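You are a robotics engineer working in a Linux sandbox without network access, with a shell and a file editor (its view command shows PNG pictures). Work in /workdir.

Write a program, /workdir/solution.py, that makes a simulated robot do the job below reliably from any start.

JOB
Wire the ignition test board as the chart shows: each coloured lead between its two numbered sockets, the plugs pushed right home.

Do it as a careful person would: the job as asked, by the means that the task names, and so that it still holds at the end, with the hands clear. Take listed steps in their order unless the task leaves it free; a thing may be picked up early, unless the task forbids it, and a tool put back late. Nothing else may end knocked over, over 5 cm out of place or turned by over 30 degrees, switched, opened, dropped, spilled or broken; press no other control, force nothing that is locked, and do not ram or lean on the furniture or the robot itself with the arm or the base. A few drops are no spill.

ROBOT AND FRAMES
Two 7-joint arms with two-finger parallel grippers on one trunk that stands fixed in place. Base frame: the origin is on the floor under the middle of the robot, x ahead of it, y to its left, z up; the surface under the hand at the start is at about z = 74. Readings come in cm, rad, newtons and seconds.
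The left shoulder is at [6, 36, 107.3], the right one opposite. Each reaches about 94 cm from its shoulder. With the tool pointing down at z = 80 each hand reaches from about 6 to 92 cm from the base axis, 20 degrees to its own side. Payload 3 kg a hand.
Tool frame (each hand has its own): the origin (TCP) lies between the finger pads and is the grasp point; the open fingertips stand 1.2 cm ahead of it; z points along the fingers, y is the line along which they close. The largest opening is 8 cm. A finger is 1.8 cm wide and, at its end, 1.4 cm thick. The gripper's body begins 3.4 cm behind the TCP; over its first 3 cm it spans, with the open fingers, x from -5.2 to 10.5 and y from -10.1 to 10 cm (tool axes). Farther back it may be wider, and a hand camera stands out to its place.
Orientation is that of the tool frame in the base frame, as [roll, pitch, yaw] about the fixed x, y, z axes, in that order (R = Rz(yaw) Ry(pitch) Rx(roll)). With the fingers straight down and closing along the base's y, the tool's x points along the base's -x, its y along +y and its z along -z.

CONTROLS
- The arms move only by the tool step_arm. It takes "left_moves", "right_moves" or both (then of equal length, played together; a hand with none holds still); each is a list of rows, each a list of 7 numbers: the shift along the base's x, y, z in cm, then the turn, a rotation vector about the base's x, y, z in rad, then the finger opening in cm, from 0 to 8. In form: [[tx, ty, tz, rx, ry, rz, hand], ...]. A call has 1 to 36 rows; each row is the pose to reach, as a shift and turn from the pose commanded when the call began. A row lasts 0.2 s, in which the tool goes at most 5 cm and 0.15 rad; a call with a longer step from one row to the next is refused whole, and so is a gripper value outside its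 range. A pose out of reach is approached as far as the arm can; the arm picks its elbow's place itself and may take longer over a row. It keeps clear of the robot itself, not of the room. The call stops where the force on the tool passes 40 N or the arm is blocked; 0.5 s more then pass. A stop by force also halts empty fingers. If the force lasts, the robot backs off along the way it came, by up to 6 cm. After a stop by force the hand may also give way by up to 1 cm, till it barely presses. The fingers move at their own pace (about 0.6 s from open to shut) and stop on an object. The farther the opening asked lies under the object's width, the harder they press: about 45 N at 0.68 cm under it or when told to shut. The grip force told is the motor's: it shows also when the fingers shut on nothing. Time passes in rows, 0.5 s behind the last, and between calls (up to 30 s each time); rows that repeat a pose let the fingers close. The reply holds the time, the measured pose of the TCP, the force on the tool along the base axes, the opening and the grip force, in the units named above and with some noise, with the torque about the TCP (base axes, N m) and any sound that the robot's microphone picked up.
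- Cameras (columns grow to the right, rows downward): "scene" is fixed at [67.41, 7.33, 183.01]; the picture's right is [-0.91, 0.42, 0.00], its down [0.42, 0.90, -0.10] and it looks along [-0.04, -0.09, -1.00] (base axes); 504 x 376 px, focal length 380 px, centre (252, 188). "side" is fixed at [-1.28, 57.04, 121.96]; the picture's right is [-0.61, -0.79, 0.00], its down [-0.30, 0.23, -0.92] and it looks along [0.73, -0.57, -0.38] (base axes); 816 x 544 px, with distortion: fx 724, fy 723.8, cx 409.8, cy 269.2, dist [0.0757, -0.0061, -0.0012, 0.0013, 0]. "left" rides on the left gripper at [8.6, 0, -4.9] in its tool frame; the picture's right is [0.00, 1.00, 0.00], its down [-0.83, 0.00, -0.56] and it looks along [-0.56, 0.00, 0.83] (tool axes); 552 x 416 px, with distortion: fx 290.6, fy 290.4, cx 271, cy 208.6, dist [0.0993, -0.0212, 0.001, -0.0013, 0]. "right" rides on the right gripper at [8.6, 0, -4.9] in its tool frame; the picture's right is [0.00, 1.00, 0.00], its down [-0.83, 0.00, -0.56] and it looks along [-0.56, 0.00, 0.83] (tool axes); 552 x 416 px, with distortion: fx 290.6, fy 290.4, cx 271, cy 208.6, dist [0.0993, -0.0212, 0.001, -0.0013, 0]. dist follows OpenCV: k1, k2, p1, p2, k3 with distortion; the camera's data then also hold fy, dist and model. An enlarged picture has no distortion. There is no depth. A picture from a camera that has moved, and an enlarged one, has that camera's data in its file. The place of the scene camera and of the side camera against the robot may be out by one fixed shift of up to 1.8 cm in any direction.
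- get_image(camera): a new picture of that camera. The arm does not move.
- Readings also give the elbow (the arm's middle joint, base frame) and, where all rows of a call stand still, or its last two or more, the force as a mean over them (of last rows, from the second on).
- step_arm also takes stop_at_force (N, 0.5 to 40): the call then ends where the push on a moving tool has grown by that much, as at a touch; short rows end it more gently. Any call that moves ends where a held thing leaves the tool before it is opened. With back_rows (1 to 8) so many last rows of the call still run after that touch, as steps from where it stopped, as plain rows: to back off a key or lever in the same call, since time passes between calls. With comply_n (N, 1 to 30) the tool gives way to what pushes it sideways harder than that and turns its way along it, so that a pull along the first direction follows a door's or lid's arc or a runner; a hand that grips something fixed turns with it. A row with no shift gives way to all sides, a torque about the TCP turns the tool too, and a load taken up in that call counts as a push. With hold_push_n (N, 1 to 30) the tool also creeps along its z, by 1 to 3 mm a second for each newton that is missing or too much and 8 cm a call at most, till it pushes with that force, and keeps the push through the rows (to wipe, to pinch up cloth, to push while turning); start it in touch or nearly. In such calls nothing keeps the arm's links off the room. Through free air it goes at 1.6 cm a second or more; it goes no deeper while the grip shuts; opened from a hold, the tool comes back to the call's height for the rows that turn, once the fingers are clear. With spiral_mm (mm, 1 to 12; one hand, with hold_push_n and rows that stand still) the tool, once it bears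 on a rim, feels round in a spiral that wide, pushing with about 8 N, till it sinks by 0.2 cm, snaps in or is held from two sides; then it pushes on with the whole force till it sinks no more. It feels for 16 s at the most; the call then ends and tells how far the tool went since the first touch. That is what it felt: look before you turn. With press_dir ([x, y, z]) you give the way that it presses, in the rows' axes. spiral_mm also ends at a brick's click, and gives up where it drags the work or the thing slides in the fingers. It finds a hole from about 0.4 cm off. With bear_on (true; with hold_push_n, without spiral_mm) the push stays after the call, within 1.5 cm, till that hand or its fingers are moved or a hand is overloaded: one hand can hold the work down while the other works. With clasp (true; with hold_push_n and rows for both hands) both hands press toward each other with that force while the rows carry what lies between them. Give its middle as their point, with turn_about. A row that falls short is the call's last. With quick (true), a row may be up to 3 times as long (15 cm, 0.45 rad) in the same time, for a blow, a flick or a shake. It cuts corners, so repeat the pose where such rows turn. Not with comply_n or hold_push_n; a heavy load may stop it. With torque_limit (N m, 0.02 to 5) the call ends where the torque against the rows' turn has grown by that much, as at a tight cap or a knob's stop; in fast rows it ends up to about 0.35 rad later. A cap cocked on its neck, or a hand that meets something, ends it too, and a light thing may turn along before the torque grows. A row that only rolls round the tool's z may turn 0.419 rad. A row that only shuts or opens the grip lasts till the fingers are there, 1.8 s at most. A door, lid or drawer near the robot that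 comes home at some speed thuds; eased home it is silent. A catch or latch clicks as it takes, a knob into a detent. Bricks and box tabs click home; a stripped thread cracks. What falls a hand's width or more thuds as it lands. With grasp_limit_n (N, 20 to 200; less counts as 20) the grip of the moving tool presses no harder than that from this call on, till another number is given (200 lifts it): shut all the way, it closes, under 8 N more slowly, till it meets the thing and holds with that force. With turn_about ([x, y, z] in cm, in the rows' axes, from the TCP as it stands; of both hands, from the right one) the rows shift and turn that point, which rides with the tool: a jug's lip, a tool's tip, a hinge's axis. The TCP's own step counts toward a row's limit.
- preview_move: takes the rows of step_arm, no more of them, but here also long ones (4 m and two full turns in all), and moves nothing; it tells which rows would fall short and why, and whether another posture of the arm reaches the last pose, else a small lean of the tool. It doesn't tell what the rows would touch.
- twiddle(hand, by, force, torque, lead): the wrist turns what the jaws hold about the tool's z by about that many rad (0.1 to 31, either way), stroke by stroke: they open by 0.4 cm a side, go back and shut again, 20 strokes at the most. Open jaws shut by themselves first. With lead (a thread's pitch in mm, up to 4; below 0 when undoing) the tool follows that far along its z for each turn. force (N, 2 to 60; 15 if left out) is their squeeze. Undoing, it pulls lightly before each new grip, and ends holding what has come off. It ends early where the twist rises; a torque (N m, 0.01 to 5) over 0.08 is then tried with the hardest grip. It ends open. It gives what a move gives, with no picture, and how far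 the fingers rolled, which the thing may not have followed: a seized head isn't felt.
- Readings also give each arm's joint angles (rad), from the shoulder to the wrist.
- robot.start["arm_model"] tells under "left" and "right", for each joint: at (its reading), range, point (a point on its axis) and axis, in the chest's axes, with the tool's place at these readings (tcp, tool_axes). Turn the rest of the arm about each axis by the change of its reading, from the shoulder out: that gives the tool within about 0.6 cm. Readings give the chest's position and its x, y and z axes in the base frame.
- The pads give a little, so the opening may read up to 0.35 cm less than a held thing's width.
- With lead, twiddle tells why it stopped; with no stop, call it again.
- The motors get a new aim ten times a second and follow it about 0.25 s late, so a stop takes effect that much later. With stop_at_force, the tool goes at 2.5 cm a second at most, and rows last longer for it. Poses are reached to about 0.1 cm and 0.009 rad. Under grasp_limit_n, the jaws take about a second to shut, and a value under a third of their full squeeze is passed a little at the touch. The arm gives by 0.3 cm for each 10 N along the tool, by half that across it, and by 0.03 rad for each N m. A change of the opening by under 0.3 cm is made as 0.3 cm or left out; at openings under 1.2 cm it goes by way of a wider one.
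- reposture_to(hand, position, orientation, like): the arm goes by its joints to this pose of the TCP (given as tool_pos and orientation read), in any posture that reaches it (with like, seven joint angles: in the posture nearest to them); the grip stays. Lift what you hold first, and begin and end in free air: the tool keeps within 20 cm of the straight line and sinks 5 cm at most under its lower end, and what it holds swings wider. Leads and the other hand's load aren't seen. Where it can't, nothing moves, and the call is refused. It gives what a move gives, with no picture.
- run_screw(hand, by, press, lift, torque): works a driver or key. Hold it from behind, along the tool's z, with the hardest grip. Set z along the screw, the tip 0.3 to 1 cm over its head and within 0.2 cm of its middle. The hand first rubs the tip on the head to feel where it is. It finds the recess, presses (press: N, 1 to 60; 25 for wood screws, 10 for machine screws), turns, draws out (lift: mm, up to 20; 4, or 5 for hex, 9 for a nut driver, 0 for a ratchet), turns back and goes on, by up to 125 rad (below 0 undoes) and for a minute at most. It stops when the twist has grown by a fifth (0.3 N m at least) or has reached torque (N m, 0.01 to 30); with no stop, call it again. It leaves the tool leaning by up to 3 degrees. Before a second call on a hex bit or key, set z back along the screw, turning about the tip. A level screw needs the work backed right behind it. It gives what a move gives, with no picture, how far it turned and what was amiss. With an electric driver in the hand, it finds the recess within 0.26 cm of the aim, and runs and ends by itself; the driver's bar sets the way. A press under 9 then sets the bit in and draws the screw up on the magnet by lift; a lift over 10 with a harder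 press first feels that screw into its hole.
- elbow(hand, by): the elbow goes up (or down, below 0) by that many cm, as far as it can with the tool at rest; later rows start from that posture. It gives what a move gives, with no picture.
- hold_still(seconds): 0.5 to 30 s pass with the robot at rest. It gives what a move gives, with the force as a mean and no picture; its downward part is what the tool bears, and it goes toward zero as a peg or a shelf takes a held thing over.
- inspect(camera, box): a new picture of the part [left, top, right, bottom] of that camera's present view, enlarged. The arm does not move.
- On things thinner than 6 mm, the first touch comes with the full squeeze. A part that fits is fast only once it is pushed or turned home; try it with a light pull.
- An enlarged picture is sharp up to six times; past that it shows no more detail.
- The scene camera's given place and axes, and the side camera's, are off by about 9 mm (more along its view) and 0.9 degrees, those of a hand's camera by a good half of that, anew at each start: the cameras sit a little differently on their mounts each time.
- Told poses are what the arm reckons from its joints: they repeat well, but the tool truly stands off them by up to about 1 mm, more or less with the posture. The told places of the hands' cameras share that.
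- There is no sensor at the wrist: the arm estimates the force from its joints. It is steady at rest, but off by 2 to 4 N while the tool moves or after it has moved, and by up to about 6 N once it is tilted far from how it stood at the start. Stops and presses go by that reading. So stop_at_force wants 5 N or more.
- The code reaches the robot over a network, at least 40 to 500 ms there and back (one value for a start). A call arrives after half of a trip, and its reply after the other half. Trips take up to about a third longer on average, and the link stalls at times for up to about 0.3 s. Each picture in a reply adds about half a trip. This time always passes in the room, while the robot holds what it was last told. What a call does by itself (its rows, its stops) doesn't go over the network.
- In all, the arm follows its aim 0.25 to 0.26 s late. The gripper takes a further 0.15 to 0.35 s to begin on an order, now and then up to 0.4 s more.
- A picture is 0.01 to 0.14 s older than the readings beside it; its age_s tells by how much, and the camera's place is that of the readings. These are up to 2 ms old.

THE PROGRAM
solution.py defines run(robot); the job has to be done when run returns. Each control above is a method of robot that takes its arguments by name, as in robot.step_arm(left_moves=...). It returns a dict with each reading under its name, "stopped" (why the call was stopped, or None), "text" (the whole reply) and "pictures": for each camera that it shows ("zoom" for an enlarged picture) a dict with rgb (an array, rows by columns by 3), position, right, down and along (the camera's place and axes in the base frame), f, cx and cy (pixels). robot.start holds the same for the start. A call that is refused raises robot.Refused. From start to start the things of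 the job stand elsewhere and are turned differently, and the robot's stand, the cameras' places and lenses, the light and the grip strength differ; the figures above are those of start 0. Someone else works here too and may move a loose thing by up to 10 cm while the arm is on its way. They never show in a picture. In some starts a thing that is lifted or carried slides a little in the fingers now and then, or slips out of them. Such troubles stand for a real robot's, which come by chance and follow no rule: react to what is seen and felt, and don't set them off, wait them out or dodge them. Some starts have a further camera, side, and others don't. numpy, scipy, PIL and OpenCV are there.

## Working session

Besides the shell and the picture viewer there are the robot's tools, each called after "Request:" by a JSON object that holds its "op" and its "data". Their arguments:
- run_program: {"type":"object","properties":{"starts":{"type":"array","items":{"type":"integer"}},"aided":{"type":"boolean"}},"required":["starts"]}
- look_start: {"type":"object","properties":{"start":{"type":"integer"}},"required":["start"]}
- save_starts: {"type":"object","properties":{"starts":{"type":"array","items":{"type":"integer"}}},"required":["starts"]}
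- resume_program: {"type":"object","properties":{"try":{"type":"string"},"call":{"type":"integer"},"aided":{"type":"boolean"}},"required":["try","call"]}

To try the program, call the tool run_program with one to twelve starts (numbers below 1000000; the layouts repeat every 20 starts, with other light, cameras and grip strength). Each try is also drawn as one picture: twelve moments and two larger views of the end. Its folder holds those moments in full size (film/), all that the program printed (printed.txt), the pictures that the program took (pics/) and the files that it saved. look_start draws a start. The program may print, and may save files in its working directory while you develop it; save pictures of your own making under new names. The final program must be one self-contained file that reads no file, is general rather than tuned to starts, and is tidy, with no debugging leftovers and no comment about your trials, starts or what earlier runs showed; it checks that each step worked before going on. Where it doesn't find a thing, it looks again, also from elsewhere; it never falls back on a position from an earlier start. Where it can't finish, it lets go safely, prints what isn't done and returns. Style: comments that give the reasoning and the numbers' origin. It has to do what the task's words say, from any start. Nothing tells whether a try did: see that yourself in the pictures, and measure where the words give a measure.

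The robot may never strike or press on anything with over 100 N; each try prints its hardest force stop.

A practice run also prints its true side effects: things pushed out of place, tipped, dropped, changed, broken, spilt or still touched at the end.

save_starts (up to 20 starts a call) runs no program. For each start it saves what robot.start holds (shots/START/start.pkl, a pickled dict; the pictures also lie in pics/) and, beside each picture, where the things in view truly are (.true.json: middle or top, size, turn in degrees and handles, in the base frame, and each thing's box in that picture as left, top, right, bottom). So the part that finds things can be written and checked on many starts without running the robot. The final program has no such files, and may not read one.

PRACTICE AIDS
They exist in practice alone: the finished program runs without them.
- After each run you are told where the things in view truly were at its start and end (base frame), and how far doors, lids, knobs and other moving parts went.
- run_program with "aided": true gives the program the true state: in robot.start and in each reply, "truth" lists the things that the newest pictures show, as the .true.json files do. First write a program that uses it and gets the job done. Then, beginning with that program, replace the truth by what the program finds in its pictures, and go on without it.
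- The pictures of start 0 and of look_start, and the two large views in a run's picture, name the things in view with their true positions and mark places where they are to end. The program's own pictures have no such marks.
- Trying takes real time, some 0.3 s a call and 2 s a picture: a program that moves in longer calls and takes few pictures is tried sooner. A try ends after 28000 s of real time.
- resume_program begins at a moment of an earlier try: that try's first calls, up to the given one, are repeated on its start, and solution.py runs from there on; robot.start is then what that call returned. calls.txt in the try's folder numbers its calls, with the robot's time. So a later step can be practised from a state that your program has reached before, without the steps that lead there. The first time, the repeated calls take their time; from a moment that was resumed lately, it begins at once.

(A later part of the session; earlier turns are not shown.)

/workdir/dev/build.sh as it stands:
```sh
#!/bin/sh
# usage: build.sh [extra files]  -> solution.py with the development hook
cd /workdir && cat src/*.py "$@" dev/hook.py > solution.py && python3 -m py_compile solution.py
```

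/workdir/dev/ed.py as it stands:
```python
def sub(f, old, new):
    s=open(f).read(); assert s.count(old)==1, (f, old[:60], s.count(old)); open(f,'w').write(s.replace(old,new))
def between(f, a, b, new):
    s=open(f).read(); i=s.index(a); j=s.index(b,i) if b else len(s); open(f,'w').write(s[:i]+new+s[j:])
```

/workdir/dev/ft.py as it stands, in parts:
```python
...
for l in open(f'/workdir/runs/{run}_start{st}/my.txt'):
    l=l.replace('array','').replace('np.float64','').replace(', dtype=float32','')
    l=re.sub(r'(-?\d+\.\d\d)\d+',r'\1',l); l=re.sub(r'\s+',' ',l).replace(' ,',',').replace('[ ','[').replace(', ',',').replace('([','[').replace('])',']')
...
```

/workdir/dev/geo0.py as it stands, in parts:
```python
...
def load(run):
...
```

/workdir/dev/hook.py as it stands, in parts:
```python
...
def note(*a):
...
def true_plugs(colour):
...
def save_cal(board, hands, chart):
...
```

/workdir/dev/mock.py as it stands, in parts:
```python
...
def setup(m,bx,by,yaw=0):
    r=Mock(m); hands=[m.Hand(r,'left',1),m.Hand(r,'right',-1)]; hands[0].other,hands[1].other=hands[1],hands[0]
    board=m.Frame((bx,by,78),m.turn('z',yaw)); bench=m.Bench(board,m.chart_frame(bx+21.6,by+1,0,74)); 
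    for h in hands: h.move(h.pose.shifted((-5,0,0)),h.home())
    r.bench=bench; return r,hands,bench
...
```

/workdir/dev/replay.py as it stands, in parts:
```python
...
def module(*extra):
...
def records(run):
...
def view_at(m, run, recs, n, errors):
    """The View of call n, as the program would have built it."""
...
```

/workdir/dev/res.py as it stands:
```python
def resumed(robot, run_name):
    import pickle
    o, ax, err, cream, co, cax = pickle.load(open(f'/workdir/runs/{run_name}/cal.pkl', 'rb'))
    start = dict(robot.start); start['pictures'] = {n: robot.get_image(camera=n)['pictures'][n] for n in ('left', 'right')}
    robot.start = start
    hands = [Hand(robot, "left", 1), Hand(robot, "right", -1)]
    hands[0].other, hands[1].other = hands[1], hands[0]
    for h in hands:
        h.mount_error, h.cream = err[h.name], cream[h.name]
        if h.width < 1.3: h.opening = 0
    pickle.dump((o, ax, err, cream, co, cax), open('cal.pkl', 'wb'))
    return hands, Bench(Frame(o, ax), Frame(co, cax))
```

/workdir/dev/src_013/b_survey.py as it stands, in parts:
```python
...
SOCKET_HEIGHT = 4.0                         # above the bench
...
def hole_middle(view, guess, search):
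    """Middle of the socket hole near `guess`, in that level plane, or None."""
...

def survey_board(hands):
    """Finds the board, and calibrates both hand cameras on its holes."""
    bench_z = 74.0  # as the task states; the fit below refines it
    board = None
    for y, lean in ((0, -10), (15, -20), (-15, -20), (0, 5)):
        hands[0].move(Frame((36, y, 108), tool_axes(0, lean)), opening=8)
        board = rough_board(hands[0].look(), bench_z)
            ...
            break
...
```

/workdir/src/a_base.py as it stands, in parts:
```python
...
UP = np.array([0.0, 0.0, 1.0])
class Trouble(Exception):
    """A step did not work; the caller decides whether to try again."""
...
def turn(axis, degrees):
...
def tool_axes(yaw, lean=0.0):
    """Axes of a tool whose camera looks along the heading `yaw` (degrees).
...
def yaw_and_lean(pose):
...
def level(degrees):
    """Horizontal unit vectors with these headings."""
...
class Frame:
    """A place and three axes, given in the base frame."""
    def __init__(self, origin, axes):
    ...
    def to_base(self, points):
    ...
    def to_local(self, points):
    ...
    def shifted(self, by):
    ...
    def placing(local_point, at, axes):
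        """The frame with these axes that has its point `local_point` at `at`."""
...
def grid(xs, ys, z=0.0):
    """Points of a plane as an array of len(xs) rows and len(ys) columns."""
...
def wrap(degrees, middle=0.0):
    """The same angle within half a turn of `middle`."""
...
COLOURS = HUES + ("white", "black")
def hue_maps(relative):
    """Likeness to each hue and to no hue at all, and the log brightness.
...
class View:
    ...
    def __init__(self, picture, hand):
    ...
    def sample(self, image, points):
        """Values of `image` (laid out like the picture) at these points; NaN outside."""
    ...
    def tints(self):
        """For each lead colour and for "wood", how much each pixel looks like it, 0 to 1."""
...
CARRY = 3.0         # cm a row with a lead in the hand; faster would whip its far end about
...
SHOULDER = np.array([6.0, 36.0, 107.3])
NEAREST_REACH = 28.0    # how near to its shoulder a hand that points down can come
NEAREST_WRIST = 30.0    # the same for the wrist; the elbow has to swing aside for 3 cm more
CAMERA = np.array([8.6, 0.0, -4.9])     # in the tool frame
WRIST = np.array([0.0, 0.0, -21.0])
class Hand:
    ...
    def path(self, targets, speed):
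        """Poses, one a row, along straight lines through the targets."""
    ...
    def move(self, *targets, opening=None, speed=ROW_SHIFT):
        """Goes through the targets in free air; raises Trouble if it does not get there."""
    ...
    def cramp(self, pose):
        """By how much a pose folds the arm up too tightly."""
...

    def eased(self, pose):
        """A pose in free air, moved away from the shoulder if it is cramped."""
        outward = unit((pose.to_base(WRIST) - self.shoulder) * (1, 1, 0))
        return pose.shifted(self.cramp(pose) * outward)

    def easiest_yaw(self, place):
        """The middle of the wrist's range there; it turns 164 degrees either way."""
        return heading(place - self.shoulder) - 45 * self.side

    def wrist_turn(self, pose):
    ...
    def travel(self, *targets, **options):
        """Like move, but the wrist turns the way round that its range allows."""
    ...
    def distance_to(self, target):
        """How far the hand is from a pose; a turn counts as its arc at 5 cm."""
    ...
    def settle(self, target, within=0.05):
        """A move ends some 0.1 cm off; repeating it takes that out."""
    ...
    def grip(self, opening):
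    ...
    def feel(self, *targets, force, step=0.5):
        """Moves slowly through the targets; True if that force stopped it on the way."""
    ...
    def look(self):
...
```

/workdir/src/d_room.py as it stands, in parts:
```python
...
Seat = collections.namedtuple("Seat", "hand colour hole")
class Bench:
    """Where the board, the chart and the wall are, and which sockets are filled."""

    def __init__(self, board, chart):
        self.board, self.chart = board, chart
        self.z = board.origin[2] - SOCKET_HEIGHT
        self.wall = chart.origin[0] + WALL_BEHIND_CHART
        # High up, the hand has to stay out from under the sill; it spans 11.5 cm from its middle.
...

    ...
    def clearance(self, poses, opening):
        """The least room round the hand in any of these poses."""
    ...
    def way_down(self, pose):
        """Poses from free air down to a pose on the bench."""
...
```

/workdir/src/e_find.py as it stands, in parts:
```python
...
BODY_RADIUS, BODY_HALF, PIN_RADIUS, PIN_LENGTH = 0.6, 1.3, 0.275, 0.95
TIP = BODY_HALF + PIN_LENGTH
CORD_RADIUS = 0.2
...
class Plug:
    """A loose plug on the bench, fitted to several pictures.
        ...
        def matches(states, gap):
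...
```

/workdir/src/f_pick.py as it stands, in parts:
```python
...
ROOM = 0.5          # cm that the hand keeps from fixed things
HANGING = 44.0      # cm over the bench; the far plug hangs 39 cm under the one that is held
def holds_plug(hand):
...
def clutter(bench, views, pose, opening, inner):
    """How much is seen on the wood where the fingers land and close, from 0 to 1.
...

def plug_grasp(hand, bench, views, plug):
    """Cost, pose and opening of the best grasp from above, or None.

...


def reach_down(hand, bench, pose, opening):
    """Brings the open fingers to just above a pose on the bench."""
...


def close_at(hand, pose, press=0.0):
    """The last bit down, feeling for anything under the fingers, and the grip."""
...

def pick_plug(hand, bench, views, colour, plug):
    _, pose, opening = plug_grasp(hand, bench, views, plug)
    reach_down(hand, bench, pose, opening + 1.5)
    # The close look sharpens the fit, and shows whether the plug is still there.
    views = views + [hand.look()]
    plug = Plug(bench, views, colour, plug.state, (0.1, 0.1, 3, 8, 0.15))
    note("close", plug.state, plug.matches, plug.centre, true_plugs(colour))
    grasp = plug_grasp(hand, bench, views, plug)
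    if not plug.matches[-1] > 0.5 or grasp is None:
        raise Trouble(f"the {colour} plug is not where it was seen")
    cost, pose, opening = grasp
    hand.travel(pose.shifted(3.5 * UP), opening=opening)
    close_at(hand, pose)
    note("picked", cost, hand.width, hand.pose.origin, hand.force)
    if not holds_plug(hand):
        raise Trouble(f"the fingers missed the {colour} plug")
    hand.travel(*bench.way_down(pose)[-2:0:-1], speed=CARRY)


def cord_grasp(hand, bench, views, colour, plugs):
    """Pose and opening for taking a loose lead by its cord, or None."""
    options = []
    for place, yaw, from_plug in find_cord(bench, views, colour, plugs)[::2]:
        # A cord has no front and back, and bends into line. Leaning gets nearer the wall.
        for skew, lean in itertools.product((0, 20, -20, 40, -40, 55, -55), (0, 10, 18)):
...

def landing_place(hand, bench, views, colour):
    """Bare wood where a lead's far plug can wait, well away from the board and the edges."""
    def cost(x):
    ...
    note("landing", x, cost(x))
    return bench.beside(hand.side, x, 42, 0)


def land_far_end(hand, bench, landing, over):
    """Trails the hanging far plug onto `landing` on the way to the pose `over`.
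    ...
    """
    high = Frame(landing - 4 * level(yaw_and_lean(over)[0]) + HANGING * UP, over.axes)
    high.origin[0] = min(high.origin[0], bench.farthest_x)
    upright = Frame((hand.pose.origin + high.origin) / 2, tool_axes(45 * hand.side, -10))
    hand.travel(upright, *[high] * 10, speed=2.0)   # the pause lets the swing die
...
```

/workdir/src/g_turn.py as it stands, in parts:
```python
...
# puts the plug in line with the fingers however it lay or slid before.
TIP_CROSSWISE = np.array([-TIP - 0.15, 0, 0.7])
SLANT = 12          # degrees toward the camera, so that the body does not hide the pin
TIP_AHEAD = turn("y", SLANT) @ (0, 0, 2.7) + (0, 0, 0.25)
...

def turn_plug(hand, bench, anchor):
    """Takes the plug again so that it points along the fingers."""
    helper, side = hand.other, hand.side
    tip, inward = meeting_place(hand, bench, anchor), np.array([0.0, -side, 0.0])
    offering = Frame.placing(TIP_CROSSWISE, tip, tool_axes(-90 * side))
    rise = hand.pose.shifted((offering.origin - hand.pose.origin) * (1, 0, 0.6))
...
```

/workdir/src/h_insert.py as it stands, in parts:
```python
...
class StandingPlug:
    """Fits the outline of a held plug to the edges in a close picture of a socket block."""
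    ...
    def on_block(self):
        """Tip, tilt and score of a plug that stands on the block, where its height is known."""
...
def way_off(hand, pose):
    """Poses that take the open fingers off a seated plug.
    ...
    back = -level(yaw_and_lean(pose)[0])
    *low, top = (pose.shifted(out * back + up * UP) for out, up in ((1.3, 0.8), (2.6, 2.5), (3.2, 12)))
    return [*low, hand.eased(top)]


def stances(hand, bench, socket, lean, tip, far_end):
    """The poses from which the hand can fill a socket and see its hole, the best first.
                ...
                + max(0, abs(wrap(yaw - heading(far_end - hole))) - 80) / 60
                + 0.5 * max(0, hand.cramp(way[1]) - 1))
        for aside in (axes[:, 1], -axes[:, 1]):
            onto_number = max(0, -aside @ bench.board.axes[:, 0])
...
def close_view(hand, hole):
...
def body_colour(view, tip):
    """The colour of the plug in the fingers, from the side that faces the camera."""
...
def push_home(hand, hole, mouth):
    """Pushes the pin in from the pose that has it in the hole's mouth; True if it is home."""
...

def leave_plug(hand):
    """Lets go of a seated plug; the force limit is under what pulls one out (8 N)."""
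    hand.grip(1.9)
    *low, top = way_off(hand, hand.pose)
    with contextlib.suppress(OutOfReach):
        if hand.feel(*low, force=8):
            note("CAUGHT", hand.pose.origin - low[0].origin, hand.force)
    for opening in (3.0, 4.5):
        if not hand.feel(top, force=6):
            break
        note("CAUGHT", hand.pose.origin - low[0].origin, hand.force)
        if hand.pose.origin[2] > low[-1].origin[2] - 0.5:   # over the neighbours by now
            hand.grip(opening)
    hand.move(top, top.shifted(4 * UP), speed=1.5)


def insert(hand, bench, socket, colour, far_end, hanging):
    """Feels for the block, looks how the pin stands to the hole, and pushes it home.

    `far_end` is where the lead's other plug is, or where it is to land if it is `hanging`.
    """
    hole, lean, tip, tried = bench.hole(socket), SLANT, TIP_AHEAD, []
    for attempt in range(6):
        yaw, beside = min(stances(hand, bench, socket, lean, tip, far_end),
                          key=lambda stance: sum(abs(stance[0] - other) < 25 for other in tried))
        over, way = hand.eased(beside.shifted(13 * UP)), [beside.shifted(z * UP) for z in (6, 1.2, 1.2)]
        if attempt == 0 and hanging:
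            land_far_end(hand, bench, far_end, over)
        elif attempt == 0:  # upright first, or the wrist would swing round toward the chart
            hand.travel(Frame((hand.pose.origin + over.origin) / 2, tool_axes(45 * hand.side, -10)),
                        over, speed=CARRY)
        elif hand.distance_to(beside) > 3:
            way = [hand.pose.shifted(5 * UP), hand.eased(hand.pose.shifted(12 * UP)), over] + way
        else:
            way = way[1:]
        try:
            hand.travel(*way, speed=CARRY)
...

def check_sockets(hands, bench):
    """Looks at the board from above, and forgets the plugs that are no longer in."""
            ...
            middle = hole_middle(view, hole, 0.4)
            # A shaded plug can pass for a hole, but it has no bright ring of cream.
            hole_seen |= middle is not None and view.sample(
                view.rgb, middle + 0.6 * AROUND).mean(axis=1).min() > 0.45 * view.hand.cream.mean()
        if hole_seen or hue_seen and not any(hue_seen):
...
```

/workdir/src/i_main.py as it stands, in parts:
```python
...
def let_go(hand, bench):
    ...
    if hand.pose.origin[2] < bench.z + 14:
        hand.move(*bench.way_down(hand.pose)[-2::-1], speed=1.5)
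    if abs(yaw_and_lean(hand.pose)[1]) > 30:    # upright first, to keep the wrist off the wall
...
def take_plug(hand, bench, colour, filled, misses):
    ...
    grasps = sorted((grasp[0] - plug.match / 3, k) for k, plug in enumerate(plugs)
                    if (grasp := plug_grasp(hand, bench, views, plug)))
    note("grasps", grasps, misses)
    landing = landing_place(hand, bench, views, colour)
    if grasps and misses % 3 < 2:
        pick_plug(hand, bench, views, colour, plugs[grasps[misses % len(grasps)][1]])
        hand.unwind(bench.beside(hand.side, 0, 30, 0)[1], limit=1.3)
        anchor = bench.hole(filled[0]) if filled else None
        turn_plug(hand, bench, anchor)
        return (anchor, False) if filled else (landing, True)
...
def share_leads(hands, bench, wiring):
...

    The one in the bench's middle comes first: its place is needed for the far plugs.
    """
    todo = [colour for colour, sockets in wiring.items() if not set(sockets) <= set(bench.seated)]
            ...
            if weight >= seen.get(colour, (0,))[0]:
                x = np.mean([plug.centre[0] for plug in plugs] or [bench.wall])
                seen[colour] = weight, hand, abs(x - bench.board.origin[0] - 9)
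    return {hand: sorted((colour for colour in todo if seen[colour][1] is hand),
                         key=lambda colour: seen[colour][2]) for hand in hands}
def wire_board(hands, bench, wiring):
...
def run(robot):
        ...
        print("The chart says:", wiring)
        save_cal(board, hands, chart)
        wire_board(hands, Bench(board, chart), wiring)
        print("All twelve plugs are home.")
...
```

View /tmp/m.png

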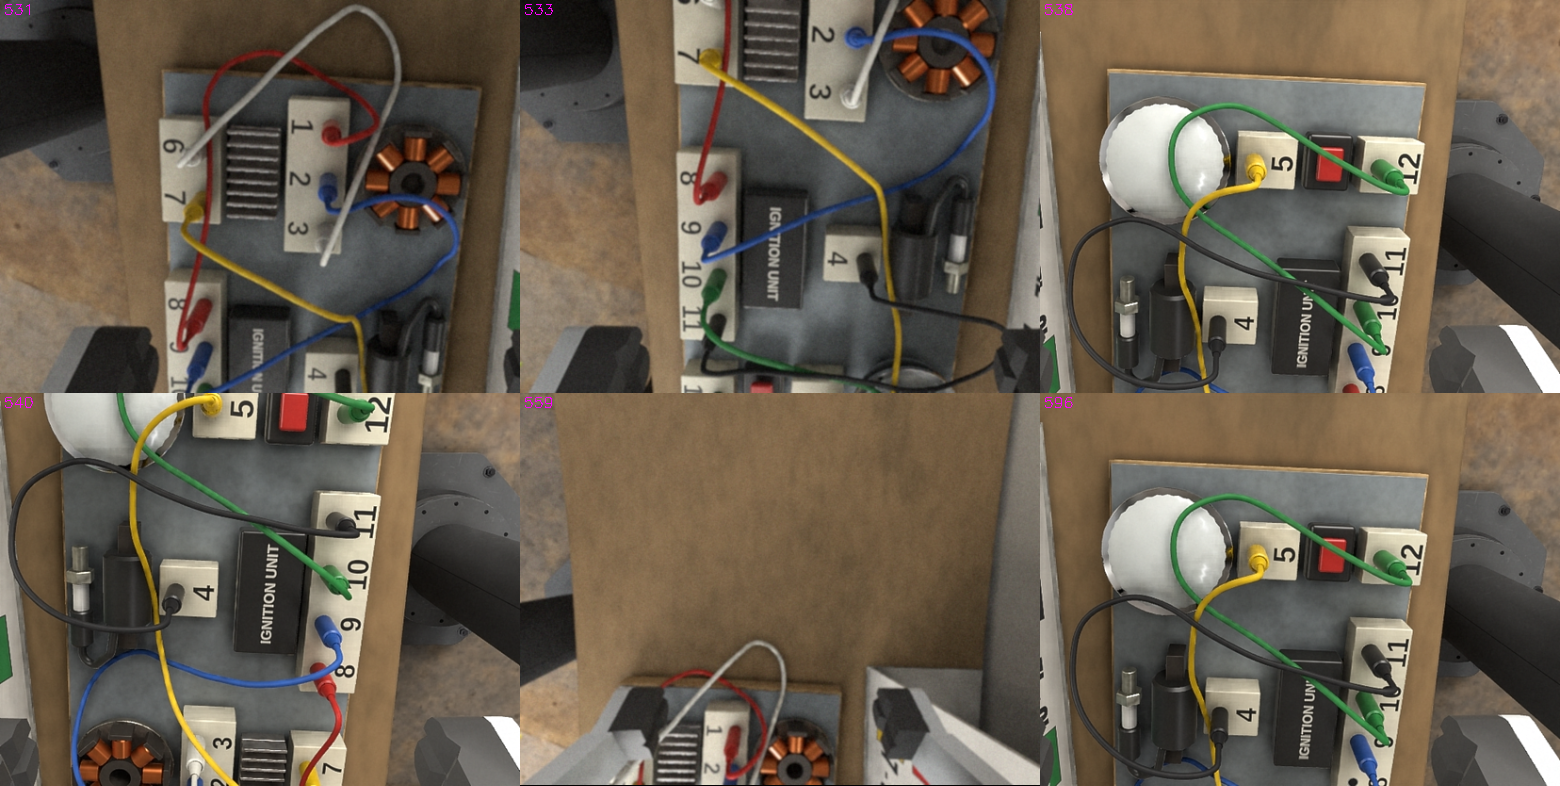

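```bash
cd /workdir && cat > dev/chk.py <<'EOF'
"""features of check_sockets views over runs"""
import sys,re,pickle; sys.path.insert(0,'dev')
from replay import *
m=module(); m.note=lambda *a:None
W={1:'red',8:'red',2:'blue',9:'blue',3:'white',6:'white',5:'yellow',7:'yellow',10:'green',12:'green',4:'black',11:'black'}
def checks():
  for d in sorted(glob.glob('runs/0[12]*_start*')):
    name=d[5:]
    if int(name[:3])<13 or not os.path.exists(d+'/cal.pkl'): continue
    cal=pickle.load(open(d+'/cal.pkl','rb'))
    if len(cal)!=6: continue
    o,ax,err,cream,co,cax=cal; bench=m.Bench(m.Frame(o,ax),m.Frame(co,cax)); R=None
    for l in open(d+'/my.txt'):
        g=re.match(r'\[(\d+) \d+s\] checked (\[.*\])',l)
        if not g: continue
        R=R or records(name); n=int(g[1]); seated=eval(g[2])
        ns=[r[0] for r in R[:n+1] if r[1]=='inspect'][-4:]
        views=[]
        for k in ns:
            v=view_at(m,name,R,k,err); v.hand.cream=cream[v.hand.name]; views.append(v)
        yield name,n,bench,seated,views
if __name__=='__main__':
  for name,n,bench,seated,views in checks():
    for s in range(1,13):
        hole=bench.hole(s); f=[]
        for view in views:
            body=view.sample(view.rgb,np.linspace(hole+.5*m.UP,hole+2.3*m.UP,7))
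            if not np.isfinite(body).all(): continue
            hue=m.hue_maps(body/view.hand.cream)[0][W[s]].mean() if W[s] in m.HUES else -1
            mid=m.hole_middle(view,hole,.4); ring=-1; rp=-1; ih=-1
            if mid is not None:
                rr=view.sample(view.rgb,mid+.6*m.AROUND); ring=rr.mean(axis=1).min()/view.hand.cream.mean()
                hs=m.hue_maps(view.sample(view.rgb,mid+.15*m.AROUND).mean(axis=0)/view.hand.cream); ih=max(hs[0][c] for c in m.HUES); rp=hs[1]
            f.append((hue,ring,ih,rp))
        f=np.array(f)
        if s not in seated or (f[:,1]>0).any() or (W[s] in m.HUES and f[:,0].max()<.6):
            print(name[:3],name[9:],n,s,W[s],'IN ' if s in seated else 'OUT',' | '.join(f'{a:.1f}'+(f' r{b:.2f} h{c:.1f} l{e:.1f}' if b>0 else '') for a,b,c,e in f))
EOF
python3 dev/chk.py 2>&1 | cut -c1-150 | head -120
```

```text
015 0 550 3 white IN  -1.0 r0.42 h0.0 l-1.0 | -1.0 | -1.0
015 0 550 8 red IN  1.0 | 1.0 | 0.6 r0.43 h1.0 l-1.4
015 7 553 9 blue IN  0.9 | 0.9 | 0.7 r0.30 h1.0 l-1.1 | 1.0
016 1010 541 8 red OUT 1.0 | 1.0 | 0.6 r0.47 h1.0 l-1.3
016 1010 599 8 red OUT 0.0 r0.68 h0.0 l-1.7 | 0.0 r0.75 h0.0 l-1.8 | 0.0 r0.38 h1.0 l-1.2
016 1016 561 8 red IN  1.0 | 1.0 | 0.7 r0.39 h1.0 l-1.3
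016 1019 458 4 black OUT -1.0 r0.88 h0.0 l-1.8 | -1.0 r0.91 h0.0 l-1.6 | -1.0 r0.97 h0.0 l-1.0
016 1019 458 7 yellow OUT 0.0 r0.98 h0.0 l-1.4 | 0.0 r1.02 h0.0 l-1.7
016 1019 458 11 black OUT -1.0 r0.92 h0.0 l-1.2 | -1.0 r0.97 h0.0 l-1.7 | -1.0 r1.07 h0.0 l-1.4
```

```bash
cd /workdir && cat > dev/fg.py <<'EOF'
"""foreign tints beside the plug in the close view of each pick"""
import sys,re,pickle; sys.path.insert(0,'dev')
from replay import *
m=module(); m.note=lambda *a:None
out=[]; ims=[]
for d in sorted(glob.glob('runs/0[12]*_start*')):
    name=d[5:]
    if int(name[:3])<13 or not os.path.exists(d+'/cal.pkl'): continue
    cal=pickle.load(open(d+'/cal.pkl','rb'))
    if len(cal)!=6: continue
    o,ax,err,cream,co,cax=cal; bench=m.Bench(m.Frame(o,ax),m.Frame(co,cax)); R=records(name); col=None
    for l in open(d+'/my.txt'):
        g=re.match(r'\[(\d+) \d+s\] plugs (\w+)',l)
        if g: col=g[2]
        g=re.match(r'\[(\d+) \d+s\] close \[([^\]]*)\]',l)
        if not g: continue
        n=int(g[1]); st=np.array(g[2].split(),float); v=view_at(m,name,R,n,err); v.hand.cream=cream[v.hand.name]
        res={}
        for c in m.COLOURS:
            if c==col: continue
            best=0
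            for a in np.arange(.6,1.25,.1):
              for sg in (1,-1):
                pts=m.grid(np.arange(-.9,1,.15),[sg*a])@m.turn('z',st[2]).T+(*st[:2],bench.z+.25)
                best=max(best,np.nan_to_num(v.sample(v.tints[c],pts)).mean())
            res[c]=best
        c=max(res,key=res.get); out.append((res[c],c,col,name,n))
out.sort(reverse=True); print(len(out))
for o in out[:25]: print(round(o[0],2),*o[1:])
EOF
python3 dev/fg.py; python3 - <<'EOF'
import re,glob,numpy as np
E=[]
for f in glob.glob('/workdir/runs/01[356]*/my.txt'):
    yaw=None
    for l in open(f):
        g=re.search(r'yaws \d+ [\d.]+ \[\([-\d.]+, (-?\d+)',l)
        if g: yaw=int(g[1])
        g=re.search(r'tip \[([^\]]*)\] \[([^\]]*)\] \S+ (\S+) (\S+)',l)
        if g and float(g[4])>.5:
            s=np.array(g[1].split(),float)[:2]; p=np.array(g[2].split(),float)[:2]; a=np.radians(yaw); Rz=np.array([[np.cos(a),-np.sin(a)],[np.sin(a),np.cos(a)]])
            E.append([*(s@Rz-p),float(g[3])])
E=np.array(E); print(len(E),E.mean(0),E.std(0),np.percentile(np.hypot(E[:,0],E[:,1]),[50,75,90,95,99]))
EOF
```

```text
491
1.0 green black 013_start4 1098
1.0 green black 013_start4 1088
1.0 green yellow 013_start4 1510
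1.0 white black 013_start4 808
1.0 white black 013_start4 755
1.0 black green 013_start4 1842
1.0 white black 013_start4 817
1.0 blue red 015_start13 93
0.99 green black 013_start4 834
0.98 green yellow 013_start4 1596
0.97 green yellow 013_start11 315
0.97 green yellow 013_start4 1586
0.91 black green 016_start1016 357
0.87 yellow green 016_start1008 334
0.87 green yellow 016_start1018 328
0.87 green yellow 013_start1 315
0.87 black green 013_start4 1944
0.86 black blue 016_start1016 134
0.85 black yellow 013_start4 982
0.84 black blue 016_start1014 51
0.82 black blue 013_start11 156
0.81 black blue 016_start1016 174
0.81 black blue 013_start7 209
0.81 black blue 013_start12 144
0.81 green yellow 013_start4 1542
462 [ 0.00947208 -0.023491    0.59499351] [0.13506199 0.06989211 0.49629468] [0.10703538 0.15650219 0.22198292 0.26186511 0.35718354]
```

```bash
cd /workdir && sed -i 's/np.arange(.6,1.25,.1)/np.arange(.8,1.5,.1)/; s/for o in out\[:25\]/out=[o for o in out if o[3]!="013_start4"]; print([(t,sum(o[0]>t for o in out)) for t in (.1,.2,.3,.4,.5)])\nfor o in out[:32]/' dev/fg.py && python3 dev/fg.py | paste - - 
```

```text
491	[(0.1, np.int64(60)), (0.2, np.int64(41)), (0.3, np.int64(33)), (0.4, np.int64(24)), (0.5, np.int64(17))]
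1.0 blue red 015_start13 93	0.97 green yellow 013_start11 315
0.92 green yellow 013_start1 315	0.91 black green 016_start1016 357
0.71 black blue 016_start1010 90	0.69 black blue 013_start5 151
0.68 black white 013_start7 1437	0.68 black blue 013_start3 153
0.67 black blue 016_start1019 94	0.66 black blue 013_start11 764
0.66 black blue 016_start1008 91	0.66 black blue 015_start8 90
0.65 black blue 013_start15 151	0.62 green yellow 013_start6 313
0.6 green yellow 013_start13 534	0.56 green yellow 013_start0 309
0.53 green yellow 013_start12 537	0.48 black white 013_start7 1474
0.45 white black 015_start13 506	0.45 white black 013_start3 515
0.43 black blue 016_start1018 92	0.42 green yellow 013_start9 363
0.42 black blue 013_start15 1173	0.41 white black 013_start13 712
0.39 black green 013_start12 609	0.39 green yellow 013_start9 306
0.39 black blue 015_start0 90	0.38 black green 013_start9 1392
0.37 black blue 013_start6 152	0.36 yellow green 015_start8 397
0.35 white black 013_start13 741	0.31 blue red 013_start12 111
```

```bash
cd /workdir && python3 - <<'EOF'
import sys; sys.path.insert(0,'dev')
from ed import *
A='src/a_base.py'; B='src/b_survey.py'; D='src/d_room.py'; F='src/f_pick.py'; G='src/g_turn.py'; H='src/h_insert.py'; I='src/i_main.py'
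between(A,'NEAREST_REACH = 28.0','CAMERA = np','''# How near to its shoulder the wrist can come before the elbow joint is at its stop: with
# the fingers on the bench, and at the worst height. Nearer, the arm lurches or sticks.
NEAREST_REACH, NEAREST_WRIST = 28.0, 31.5
FINGERTIP = 1.2                         # ahead of the grasp point
''')
between(A,'''    def eased(self, pose):''','''    def easiest_yaw''','''    def eased(self, pose):
        """The pose with the lean nearest to its own that does not cramp the arm."""
        yaw, lean = yaw_and_lean(pose)
        return min((Frame(pose.origin, tool_axes(yaw, lean + change))
                    for change in sorted(range(-20, 11), key=abs)), key=self.cramp)

''')
# bench height by touch
sub(B,'''def survey_board(hands):''','''def feel_bench(hand, board):
    """The bench's height, by a touch on the long socket block; pictures leave it 0.1 cm out."""
    pose = Frame(board.to_base((-0.7, -1.7, FINGERTIP)), tool_axes(30 * hand.side))
    hand.move(pose.shifted(14 * UP), pose.shifted(2 * UP), pose.shifted(0.6 * UP), opening=0.5)
    hand.feel(pose.shifted(-0.6 * UP), force=6, step=0.1)
    felt = hand.pose.origin[2] - pose.origin[2] - 0.03  # the hand gives way by that much
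    note("felt", felt, hand.pose.origin[2])
    hand.move(pose.shifted(14 * UP), hand.home(), opening=8)
    return board.origin[2] - SOCKET_HEIGHT + (felt if abs(felt) < 0.25 else 0)


def survey_board(hands):''')
sub(D,'''    def __init__(self, board, chart):
        self.board, self.chart = board, chart
        self.z = board.origin[2] - SOCKET_HEIGHT
''','''    def __init__(self, board, chart, z):
        self.board, self.chart, self.z = board, chart, z
''')
sub(I,'''        save_cal(board, hands, chart)
        wire_board(hands, Bench(board, chart), wiring)''','''        save_cal(board, hands, chart)
        wire_board(hands, Bench(board, chart, feel_bench(hands[0], board)), wiring)''')
# picking
between(F,'def plug_grasp(','def reach_down(','''def plug_grasp(hand, bench, views, plug, spare):
    """Cost, pose and opening of the best grasp from above that has room to spare, or None.

    The camera is on the cord's side, so that the other hand can get at the pin. The
    fingers may come down askew: closing, they swing the plug into line.
    """
    options = []
    reach = hand.reach(plug.centre)
    for skew in (0, 10, -10, 20, -20, 30, -30, 40, -40):
        opening = 2.3 + 0.03 * abs(skew)
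        # The tips stop 0.1 cm over the wood and so reach well below the plug's axis.
        middle = plug.centre - 0.15 * plug.axis
        pose = Frame((*middle[:2], bench.z + FINGERTIP + 0.12), tool_axes(plug.state[2] + skew))
        room = bench.clearance(bench.way_down(pose), opening)
        if room > spare and reach > NEAREST_REACH and hand.wrist_turn(pose) < 148:
            cost = (clutter(bench, views, pose, opening, 0.9 + 0.012 * abs(skew))
                    + abs(skew) / 250 + (skew / 70) ** 4
                    + 0.05 * max(0, 2 - room) + 0.02 * max(0, 38 - reach))
            options.append((cost, pose, opening))
    return min(options, key=lambda option: option[0], default=None)


def cord_beside(bench, view, plug, colour, opening):
    """Whether another lead's cord lies where the pads would pinch it against the plug."""
    for other in set(COLOURS) - {colour}:
        inner = 0.8 if other == "black" else BODY_RADIUS    # the plug's shadow is black too
        across = np.arange(inner, opening / 2 + 0.3, 0.1)
        strips = grid(np.arange(-0.9, 1, 0.15), np.concatenate([across, -across]))
        points = strips @ turn("z", plug.state[2]).T + (*plug.centre[:2], bench.z + CORD_RADIUS)
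        if np.nan_to_num(view.sample(view.tints[other], points)).mean(axis=0).max() > 0.55:
            return True
    return False


''')
between(F,'def pick_plug(','def cord_grasp(','''def pick_plug(hand, bench, views, colour, plug):
    """Lifts a plug off the bench; returns the place of its tip in the tool frame."""
    _, pose, opening = plug_grasp(hand, bench, views, plug, ROOM)
    reach_down(hand, bench, pose, opening + 1.5)
    # The close look sharpens the fit, and shows whether the plug is still there.
    views = views + [hand.look()]
    plug = Plug(bench, views, colour, plug.state, (0.1, 0.1, 3, 8, 0.15))
    note("close", plug.state, plug.matches, plug.centre, true_plugs(colour))
    grasp = plug_grasp(hand, bench, views, plug, ROOM / 2)
    if not plug.matches[-1] > 0.5 or grasp is None:
        raise Trouble(f"the {colour} plug is not where it was seen")
    cost, pose, opening = grasp
    if cord_beside(bench, views[-1], plug, colour, opening):
        pose.origin[2] = bench.z + FINGERTIP + 2 * CORD_RADIUS  # the tips pass over it
    hand.travel(pose.shifted(3.5 * UP), opening=opening)
    close_at(hand, pose)
    note("picked", cost, hand.width, hand.pose.origin, hand.force)
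    if not holds_plug(hand):
        raise Trouble(f"the fingers missed the {colour} plug")
    hand.travel(*bench.way_down(pose)[-2:0:-1], speed=CARRY)
    return np.array([-TIP - 0.15, 0, pose.origin[2] - bench.z - BODY_RADIUS])


''')
sub(F,'''def landing_place(hand, bench, views, colour):
    """Bare wood where a lead's far plug can wait, well away from the board and the edges."""''','''def landing_place(hand, bench, views, colour):
    """Where a lead's far plug can wait, away from the board and the edges, and how littered it is."""''')
sub(F,'''    return bench.beside(hand.side, x, 42, 0)
''','''    return bench.beside(hand.side, x, 42, 0), cost(x)
''')
sub(G,'''TIP_CROSSWISE = np.array([-TIP - 0.15, 0, 0.7])
''','')
sub(G,'''def turn_plug(hand, bench, anchor):
    """Takes the plug again so that it points along the fingers."""''','''def turn_plug(hand, bench, held_tip, anchor):
    """Takes the plug again so that it points along the fingers."""''')
sub(G,'Frame.placing(TIP_CROSSWISE, tip','Frame.placing(held_tip, tip')
sub(I,'plug_grasp(hand, bench, views, plug)))','plug_grasp(hand, bench, views, plug, ROOM)))')
sub(I,'''    landing = landing_place(hand, bench, views, colour)
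    if grasps and misses % 3 < 2:
        pick_plug(hand''','''    landing, _ = landing_place(hand, bench, views, colour)
    if grasps and misses % 3 < 2:
        tip = pick_plug(hand''')
sub(I,'turn_plug(hand, bench, anchor)','turn_plug(hand, bench, tip, anchor)')
sub(I,'''    The one in the bench's middle comes first: its place is needed for the far plugs.
''','''    The one that leaves the barest landing place comes first, as the others need that too.
''')
sub(I,'''                x = np.mean([plug.centre[0] for plug in plugs] or [bench.wall])
                seen[colour] = weight, hand, abs(x - bench.board.origin[0] - 9)
''','''                seen[colour] = weight, hand, landing_place(hand, bench, views, colour)[1]
''')
# inserting
sub(H,'''    *low, top = (pose.shifted(out * back + up * UP) for out, up in ((1.3, 0.8), (2.6, 2.5), (3.2, 12)))
    return [*low, hand.eased(top)]
''','''    return [hand.eased(pose.shifted(out * back + up * UP))
            for out, up in ((1.3, 0.8), (2.6, 2.5), (3.2, 12))]
''')
sub(H,'''                + 0.5 * max(0, hand.cramp(way[1]) - 1))
''','''                + 2 * max(0, hand.cramp(home) - 0.5) + 2 * max(map(hand.cramp, way)))
''')
between(H,'def leave_plug(hand):','def insert(','''def leave_plug(hand):
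    """Lets go of a seated plug; False if something tugged at the fingers on the way out."""
    hand.grip(1.9)
    *low, top = way_off(hand, hand.pose)
    caught = hand.feel(*low, force=8)   # a plug takes 8 N or more to pull out
    for opening in (3.0, 4.5):
        if not hand.feel(top, force=6):
            break
        caught = True
        if hand.pose.origin[2] > low[-1].origin[2] - 0.5:   # over the neighbours by now
            hand.grip(opening)
    hand.move(top, top.shifted(4 * UP), speed=1.5)
    if caught: note("CAUGHT", top.origin)
    return not caught


def take_seated(hand, pose):
    """Shuts the fingers on a seated plug, coming in the way they leave; True if they have it."""
    *low, top = way_off(hand, pose)
    hand.travel(top.shifted(5 * UP), top, opening=2.0)
    if not hand.feel(*low[::-1], pose, force=12):
        hand.grip(0)
    note("retaken", hand.width, hand.pose.origin - pose.origin, hand.force)
    return holds_plug(hand)


def leave_home(hand):
    """Lets go of a seated plug, and pushes it again if a tug may have lifted it."""
    home = hand.pose
    if not leave_plug(hand) and not hand.heard_pop:
        if take_seated(hand, home):
            hand.feel(home.shifted(-2 * UP), force=25, step=0.25)
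        leave_plug(hand)


''')
between(H,'def insert(','def check_sockets','''def touch_down(hand, beside, way):
    """Goes that way with the plug, and on till its pin stands on the block."""
    hand.travel(*way, beside.shifted(1.2 * UP), beside.shifted(1.2 * UP), speed=CARRY)
    if not holds_plug(hand):
        raise Trouble("the plug slipped out")
    if not hand.feel(beside.shifted(-1.2 * UP), force=6, step=0.2):
        raise Trouble("the pin did not meet the block")


def find_hole(hand, hole, aim, search):
    """Pushes at the pose `aim`, and with `search` round it too; True once the plug is home."""
    # A hole takes a pin that is 0.2 cm off. Unseen, a pin is up to 0.35 cm off lengthwise
    # of the pads and half that across.
    offsets = [(0, 0), (0.3, 0), (-0.3, 0), (0, 0.25), (0, -0.25)][:5 if search else 1]
    for offset in offsets:
        mouth = aim.shifted(turn("z", yaw_and_lean(aim)[0]) @ (*offset, 0))
        hand.move(mouth.shifted(0.4 * UP), mouth.shifted(0.4 * UP))
        hand.settle(mouth.shifted(0.4 * UP))
        if push_home(hand, hole, mouth):
            return True
        hand.move(mouth.shifted(0.6 * UP), speed=0.5)
    return False


def insert(hand, bench, socket, colour, far_end, hanging):
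    """Feels for the block, looks how the pin stands to the hole, and pushes it home.

    `far_end` is where the lead's other plug is, or where it is to land if it is `hanging`.
    """
    hole, lean, tip = bench.hole(socket), SLANT, TIP_AHEAD
    failed, wrong_colour = [], 0    # the headings from which it did not work
    for attempt in range(6):
        yaw, beside = min(stances(hand, bench, socket, lean, tip, far_end),
                          key=lambda stance: sum(abs(stance[0] - other) < 25 for other in failed))
        way = [hand.eased(beside.shifted(height * UP)) for height in (13, 6)]
        if attempt == 0 and hanging:
            land_far_end(hand, bench, far_end, way.pop(0))
        elif attempt == 0:  # upright first, or the wrist would swing round toward the chart
            way.insert(0, Frame((hand.pose.origin + way[0].origin) / 2, tool_axes(45 * hand.side, -10)))
        elif hand.distance_to(beside) > 3:
            way = [hand.eased(hand.pose.shifted(height * UP)) for height in (5, 12)] + way
        else:
            way = []
        try:
            touch_down(hand, beside, way)
        except OutOfReach:
            note("REACH", yaw)
            failed.append(yaw)
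            continue
        touching, view = hand.pose, close_view(hand, hole)
        expected = touching.to_base(tip)
        near = np.array([*expected[:2], hole[2]])
        place, tilt, score = StandingPlug(view, near).on_block()
        seen = hole_middle(view, hole, 0.5)
        note("tip", None if seen is None else seen - hole, (place - expected) @ turn("z", yaw), expected[2] - hole[2], tilt, score, hand.width, true_plugs(COLOUR))
        hand.move(touching.shifted(0.45 * UP))
        # A good fit scores over 0.55. A touch far too high is on a cord or another plug.
        hidden, by_feel = score < 0.48, len(failed) >= 2
        if expected[2] - hole[2] > 0.9 or (hidden or seen is None) and not by_feel:
            failed.append(yaw)
            continue
        if hidden:
            place = near
        elif body_colour(view, place) != colour:
            wrong_colour += 1   # once, it may be another cord that crosses in front
            if wrong_colour > 1:
                raise Trouble(f"the plug in the hand is not {colour}")
            failed.append(yaw)
            continue
        elif abs(tilt) > 3:     # more would jam the pin half way
            tip, lean = touching.to_local(place), lean + tilt
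            if not -15 < lean < 25:
                raise Trouble("the plug has turned too far in the fingers")
            continue
        seen = hole if hidden or seen is None else seen
        if find_hole(hand, seen, Frame(touching.origin + seen - place, beside.axes), by_feel):
            bench.seated[socket] = Seat(hand, colour, seen)
            leave_home(hand)
            return
        failed.append(yaw)
    raise Trouble(f"the pin did not go into socket {socket}")


def unplug(hand, bench, socket, landing, attempt):
    """Draws a seated plug out and lifts its lead till that hangs free."""
    seat = bench.seated.pop(socket)
    try:
        options = stances(hand, bench, socket, SLANT, TIP_AHEAD, landing)
    finally:
        bench.seated[socket] = seat
    _, beside = options[3 * attempt % len(options)]     # a cord may bar one way in
    pose = Frame.placing(TIP_AHEAD, seat.hole - PIN_LENGTH * UP, beside.axes)
    if take_seated(hand, pose) and not hand.feel(pose.shifted(2 * UP), force=28, step=0.25):
        del bench.seated[socket]
        hand.heard_pop = False
        hand.move(*[hand.eased(pose.shifted(height * UP)) for height in (6, HANGING - 2)], speed=2.0)
        return
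    hand.heard_pop = True   # it may have been out already, so the sockets want a look
    if holds_plug(hand):
        hand.feel(pose.shifted(-2 * UP), force=25, step=0.25)
    leave_plug(hand)
    raise Trouble(f"the plug in socket {socket} could not be drawn out")


''')
sub(H,'''            # A shaded plug can pass for a hole, but it has no bright ring of cream.
''','''            # A shaded plug can pass for a hole, but the ring round it is under half as bright
            # as the blocks, and that of a hole over two thirds.
''')
sub(H,'> 0.45 * view.hand.cream.mean()','> 0.6 * view.hand.cream.mean()')
EOF
sed -i 's/m.Bench(m.Frame(o,ax),m.Frame(co,cax))/m.Bench(m.Frame(o,ax),m.Frame(co,cax),74.)/' dev/chk.py dev/fg.py; sed -i 's/Bench(Frame(o, ax), Frame(co, cax))/Bench(Frame(o, ax), Frame(co, cax), 74.)/' dev/res.py; sed -i 's/m.chart_frame(bx+21.6,by+1,0,74))/m.chart_frame(bx+21.6,by+1,0,74),74.)/' dev/mock.py
cat > /tmp/st.py <<'EOF'
import sys; sys.path.insert(0,'dev')
from mock import *
m=module(); m.note=lambda *a:None
for bx,by,yw in((32,-14,-2.3),(37.4,-13.75,-2),(32,-10,0),(32,5,0),(32,0,0),(32,-4,0),(36,-15,0),(42,8,0)):
    r,hands,bench=setup(m,bx,by,yw); o=[]
    for h,seq in((hands[0],((2,9),(1,8),(6,3))),(hands[1],((12,10),(5,7),(11,4)))):
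        for a,b in seq:
            for s,far in((a,bench.beside(h.side,11,42,0)),(b,bench.hole(a))):
                yaw,be=m.stances(h,bench,s,12,m.TIP_AHEAD,far)[0]; home=m.Frame.placing(m.TIP_AHEAD,bench.hole(s)-.95*m.UP,be.axes)
                c=h.cramp(home); w=m.way_off(h,home); o.append(f'{s}:{yaw}'+(f'(c{c:.1f})' if c else '')+(f'[l{m.yaw_and_lean(w[-1])[1]:.0f}]' if abs(m.yaw_and_lean(w[-1])[1]-12)>.1 else ''))
                bench.seated[s]=None
    print(bx,by,' '.join(o))
EOF
python3 /tmp/st.py
```

```text
32 -14 2:30 9:20 1:10 8:10 6:20 3:30 12:-170(c0.2) 10:-170 5:-20(c0.5)[l1] 7:-10 11:-170 4:-10
37.4 -13.75 2:30 9:20 1:10 8:10 6:30 3:30 12:-180 10:-10[l10] 5:-10 7:-10 11:-10(c0.2)[l2] 4:-10
32 -10 2:30 9:20 1:10 8:10 6:30 3:30 12:-170 10:-10[l4] 5:-10[l6] 7:-10 11:-170 4:0
32 5 2:30 9:30 1:10[l10] 8:10 6:160 3:50 12:-20 10:-10 5:-10 7:-10 11:-10 4:0
32 0 2:30 9:20 1:10 8:10 6:30 3:40 12:-20 10:-10 5:-10 7:-10 11:-10 4:0
32 -4 2:30 9:20 1:10 8:10 6:30 3:40 12:-30(c1.0)[l-5] 10:-10 5:-10 7:-10 11:-10 4:0
36 -15 2:30 9:20 1:10 8:10 6:30 3:30 12:-180 10:-10[l3] 5:-10 7:-10 11:-170 4:0
42 8 2:30 9:30 1:10 8:10 6:30 3:60 12:-20 10:-10 5:-10 7:-10 11:-10 4:0
```

```bash
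cd /workdir && python3 - <<'EOF'
import sys; sys.path.insert(0,'dev')
from ed import *
F='src/f_pick.py'
sub(F,'''    high = Frame(landing - 4 * level(yaw_and_lean(over)[0]) + HANGING * UP, over.axes)
    high.origin[0] = min(high.origin[0], bench.farthest_x)
''','''    yaw, lean = yaw_and_lean(over)
    # Facing the robot, the hand would have to be under the sill; it turns on its way down.
    yaw = np.clip(wrap(yaw, hand.easiest_yaw(over.origin)), -90, 90)
    high = Frame(landing - 4 * level(yaw) + HANGING * UP, tool_axes(yaw, lean))
    high.origin[0] = min(high.origin[0], bench.farthest_x)
''')
EOF
cat > dev/x5.py <<'EOF'

def run(robot):
    hands, bench = resumed(robot, '016_start1008')
    hand = hands[1]
    hand.opening = 1.9
    def show(tag): note(tag, hand.pose.origin, yaw_and_lean(hand.pose), hand.joints, hand.force, [l for l in hand.reading['text'].split('\n') if 'reach' in l])
    show('start')
    p = hand.pose
    for tag, target in (('eased', hand.eased(p)), ('up3', hand.eased(p.shifted(3*UP))), ('up10', hand.eased(p.shifted(10*UP))), ('home', hand.home())):
        try: hand.move(target, speed=1.0 if tag != 'home' else 3)
        except Trouble as t: note(t)
        show(tag)
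    hand.look()
EOF
sh dev/build.sh dev/res.py dev/x5.py
```

```text
(no output)
```

Request:
{"op": "resume_program", "data": {"try": "016_start1008", "call": 405}}

```text
start 1008: the program ran to its end; ended at 852 s after 7 calls; force stops 0; side effects: none; picture: runs/017_start1008/film.png
truly, at the start (base frame, cm): red lead middle [30.1, 25.1, 74.3]; red plug middle [29.6, 13.3, 74.6], turned -170.0 degrees; red plug middle [34.7, 14.2, 74.6], turned 11.0 degrees; blue lead middle [46.0, 21.5, 74.3]; blue plug middle [42.4, 10.3, 74.6], turned 175.0 degrees; blue plug middle [47.6, 9.8, 74.6], turned -4.0 degrees; white lead middle [53.2, 28.9, 74.3]; white plug middle [49.0, 17.8, 74.6], turned 173.0 degrees; white plug middle [54.2, 17.1, 74.6], turned -8.0 degrees; yellow lead middle [34.1, -52.8, 74.3]; yellow plug middle [28.8, -42.3, 74.6], turned -166.0 degrees; yellow plug middle [33.8, -41.0, 74.6], turned 15.0 degrees; green lead middle [48.1, -50.1, 74.5]; green plug middle [42.1, -40.4, 74.6], turned -167.0 degrees; green plug middle [46.4, -38.3, 74.6], turned 15.0 degrees; black lead middle [51.3, -50.1, 74.3]
truly, at the end (base frame, cm): red lead middle [42.4, -6.1, 80.1]; red plug middle [32.3, -10.6, 79.2], turned 173.0 degrees; red plug middle [40.7, 2.0, 79.2], turned -165.0 degrees; blue lead middle [43.0, -8.2, 81.5]; blue plug middle [40.6, -1.4, 79.2], turned -148.0 degrees; blue plug middle [32.3, -13.9, 79.2], turned -59.0 degrees; white lead middle [42.8, 0.8, 80.3]; white plug middle [32.7, 0.6, 79.2], turned -156.0 degrees; white plug middle [40.5, -4.8, 79.2], turned 22.0 degrees; yellow lead middle [47.3, -33.9, 77.7]; yellow plug middle [45.2, -49.3, 74.6], turned 172.0 degrees; yellow plug middle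 [39.9, -27.4, 79.2], turned -174.0 degrees; green lead middle [33.6, -27.4, 79.8]; green plug middle [31.9, -27.2, 79.2], turned -176.0 degrees; green plug middle [32.2, -17.4, 79.2], turned -90.0 degrees; black lead middle [51.3, -50.1, 74.3]
```

```bash
cd /workdir; cat runs/017_start1008/my.txt | sed 's/np.float64//g' | cut -c1-330
```

```text
[2 0s] start [ 37.42 -27.94  82.76] ((9.984488975112953), (11.974846781191625)) [-1.672, -0.065, 1.759, 3.025, -0.641, -0.131, 0.564] [-1.1 -0.7 -0.1] ["right hand out of reach, approached as far as the arm can: row 2 (row 2: the arm would meet the robot's body; short by 0.6 cm and 0.0 rad)"]
[3 846s] eased [ 37.36 -27.88  82.78] ((10.118877098252298), (2.1199441931872847)) [-1.649, 0.101, 1.756, 2.953, -0.517, 0.195, 0.436] [-0.1  0.3  1.1] []
[4 848s] up3 [ 37.45 -27.98  85.75] ((10.124805388366866), (1.8907850975043659)) [-1.946, 0.312, 1.983, 2.936, -0.77, 0.407, 0.597] [-0.6 -0.4  0.5] []
[5 850s] up10 [ 37.41 -27.9   92.74] ((10.100785540568893), (2.005500141320568)) [-2.124, 0.644, 2.224, 2.915, -0.766, 0.775, 0.616] [-0.5 -0.8  0.9] []
[6 852s] home [ 42.   -40.11 102.09] ((0.03282334101129436), (-0.17189480943064986)) [-2.3, 0.824, 2.224, 2.67, -0.681, 1.155, 0.433] [-0.4  0.4  0.7] []
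cpu 0.1
```

```bash
cd /workdir && python3 - <<'EOF'
import sys; sys.path.insert(0,'dev')
from ed import *
I='src/i_main.py'
sub(I,'hand.move(*bench.way_down(hand.pose)[-2::-1], speed=1.5)','hand.move(*map(hand.eased, bench.way_down(hand.pose)[-2::-1]), speed=1.5)')
EOF
cat > dev/x6.py <<'EOF'

def run(robot):
    global COLOUR
    hands, bench = resumed(robot, '016_start1018')
    W = {'red': [1,8],'blue': [2,9],'yellow': [5,7],'green': [10,12],'white': [3,6],'black': [4,11]}
    for c, ss in W.items():
        for s in ss:
            if s not in (4, 10, 12): bench.seated[s] = Seat(hands[c not in ('red', 'blue', 'white')], c, bench.hole(s))
    COLOUR = 'black'
    insert(hands[1], bench, 4, 'black', bench.hole(11), False)
    note(feel_bench.__name__)
    wire_board(hands, bench, W)
EOF
sh dev/build.sh dev/res.py dev/x6.py
```

```text
(no output)
```

Request:
{"op": "resume_program", "data": {"try": "016_start1018", "call": 495, "aided": true}}

```text
start 1018: the program ran to its end; ended at 1601 s after 165 calls; force stops 0; side effects: none; picture: runs/018_start1018/film.png
truly, at the start (base frame, cm): red lead middle [47.0, 30.0, 74.3]; red plug middle [45.5, 18.3, 74.6], turned -175.0 degrees; red plug middle [50.7, 18.8, 74.6], turned 5.0 degrees; blue lead middle [57.3, 32.8, 74.4]; blue plug middle [54.1, 20.9, 74.6], turned 175.0 degrees; blue plug middle [59.4, 21.7, 74.6], turned -178.0 degrees; white lead middle [62.1, 27.5, 74.3]; white plug middle [63.9, 15.8, 74.6], turned 20.0 degrees; white plug middle [68.7, 17.7, 74.6], turned 22.0 degrees; yellow lead middle [42.6, -46.2, 74.2]; yellow plug middle [46.8, -35.1, 74.6], turned -34.0 degrees; yellow plug middle [51.1, -38.0, 74.6], turned -34.0 degrees; green lead middle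 [57.8, -43.7, 74.3]; green plug middle [58.4, -31.9, 74.6], turned 164.0 degrees; green plug middle [63.4, -33.4, 74.6], turned -16.0 degrees; black lead middle [73.0, -46.1, 74.3]
truly, at the end (base frame, cm): red lead middle [55.0, -0.7, 80.5]; red plug middle [45.0, -5.5, 79.2], turned 175.0 degrees; red plug middle [53.3, 7.1, 79.2], turned -176.0 degrees; blue lead middle [55.3, -3.4, 80.1]; blue plug middle [53.2, 3.7, 79.2], turned -164.0 degrees; blue plug middle [44.9, -8.9, 79.2], turned -41.0 degrees; white lead middle [53.8, 8.2, 80.1]; white plug middle [45.2, 5.6, 79.2], turned -149.0 degrees; white plug middle [53.1, 0.3, 79.2], turned 10.0 degrees; yellow lead middle [53.8, -9.9, 81.9]; yellow plug middle [45.2, 2.2, 79.2], turned 33.0 degrees; yellow plug middle [52.5, -22.3, 79.2], turned -9.0 degrees; green lead middle [49.2, -32.3, 76.9]; green plug middle [57.0, -36.2, 74.6], turned -168.0 degrees; green plug middle [44.6, -22.1, 79.2], turned -68.0 degrees; black lead middle [53.7, -19.4, 81.4]
CAPPED
```

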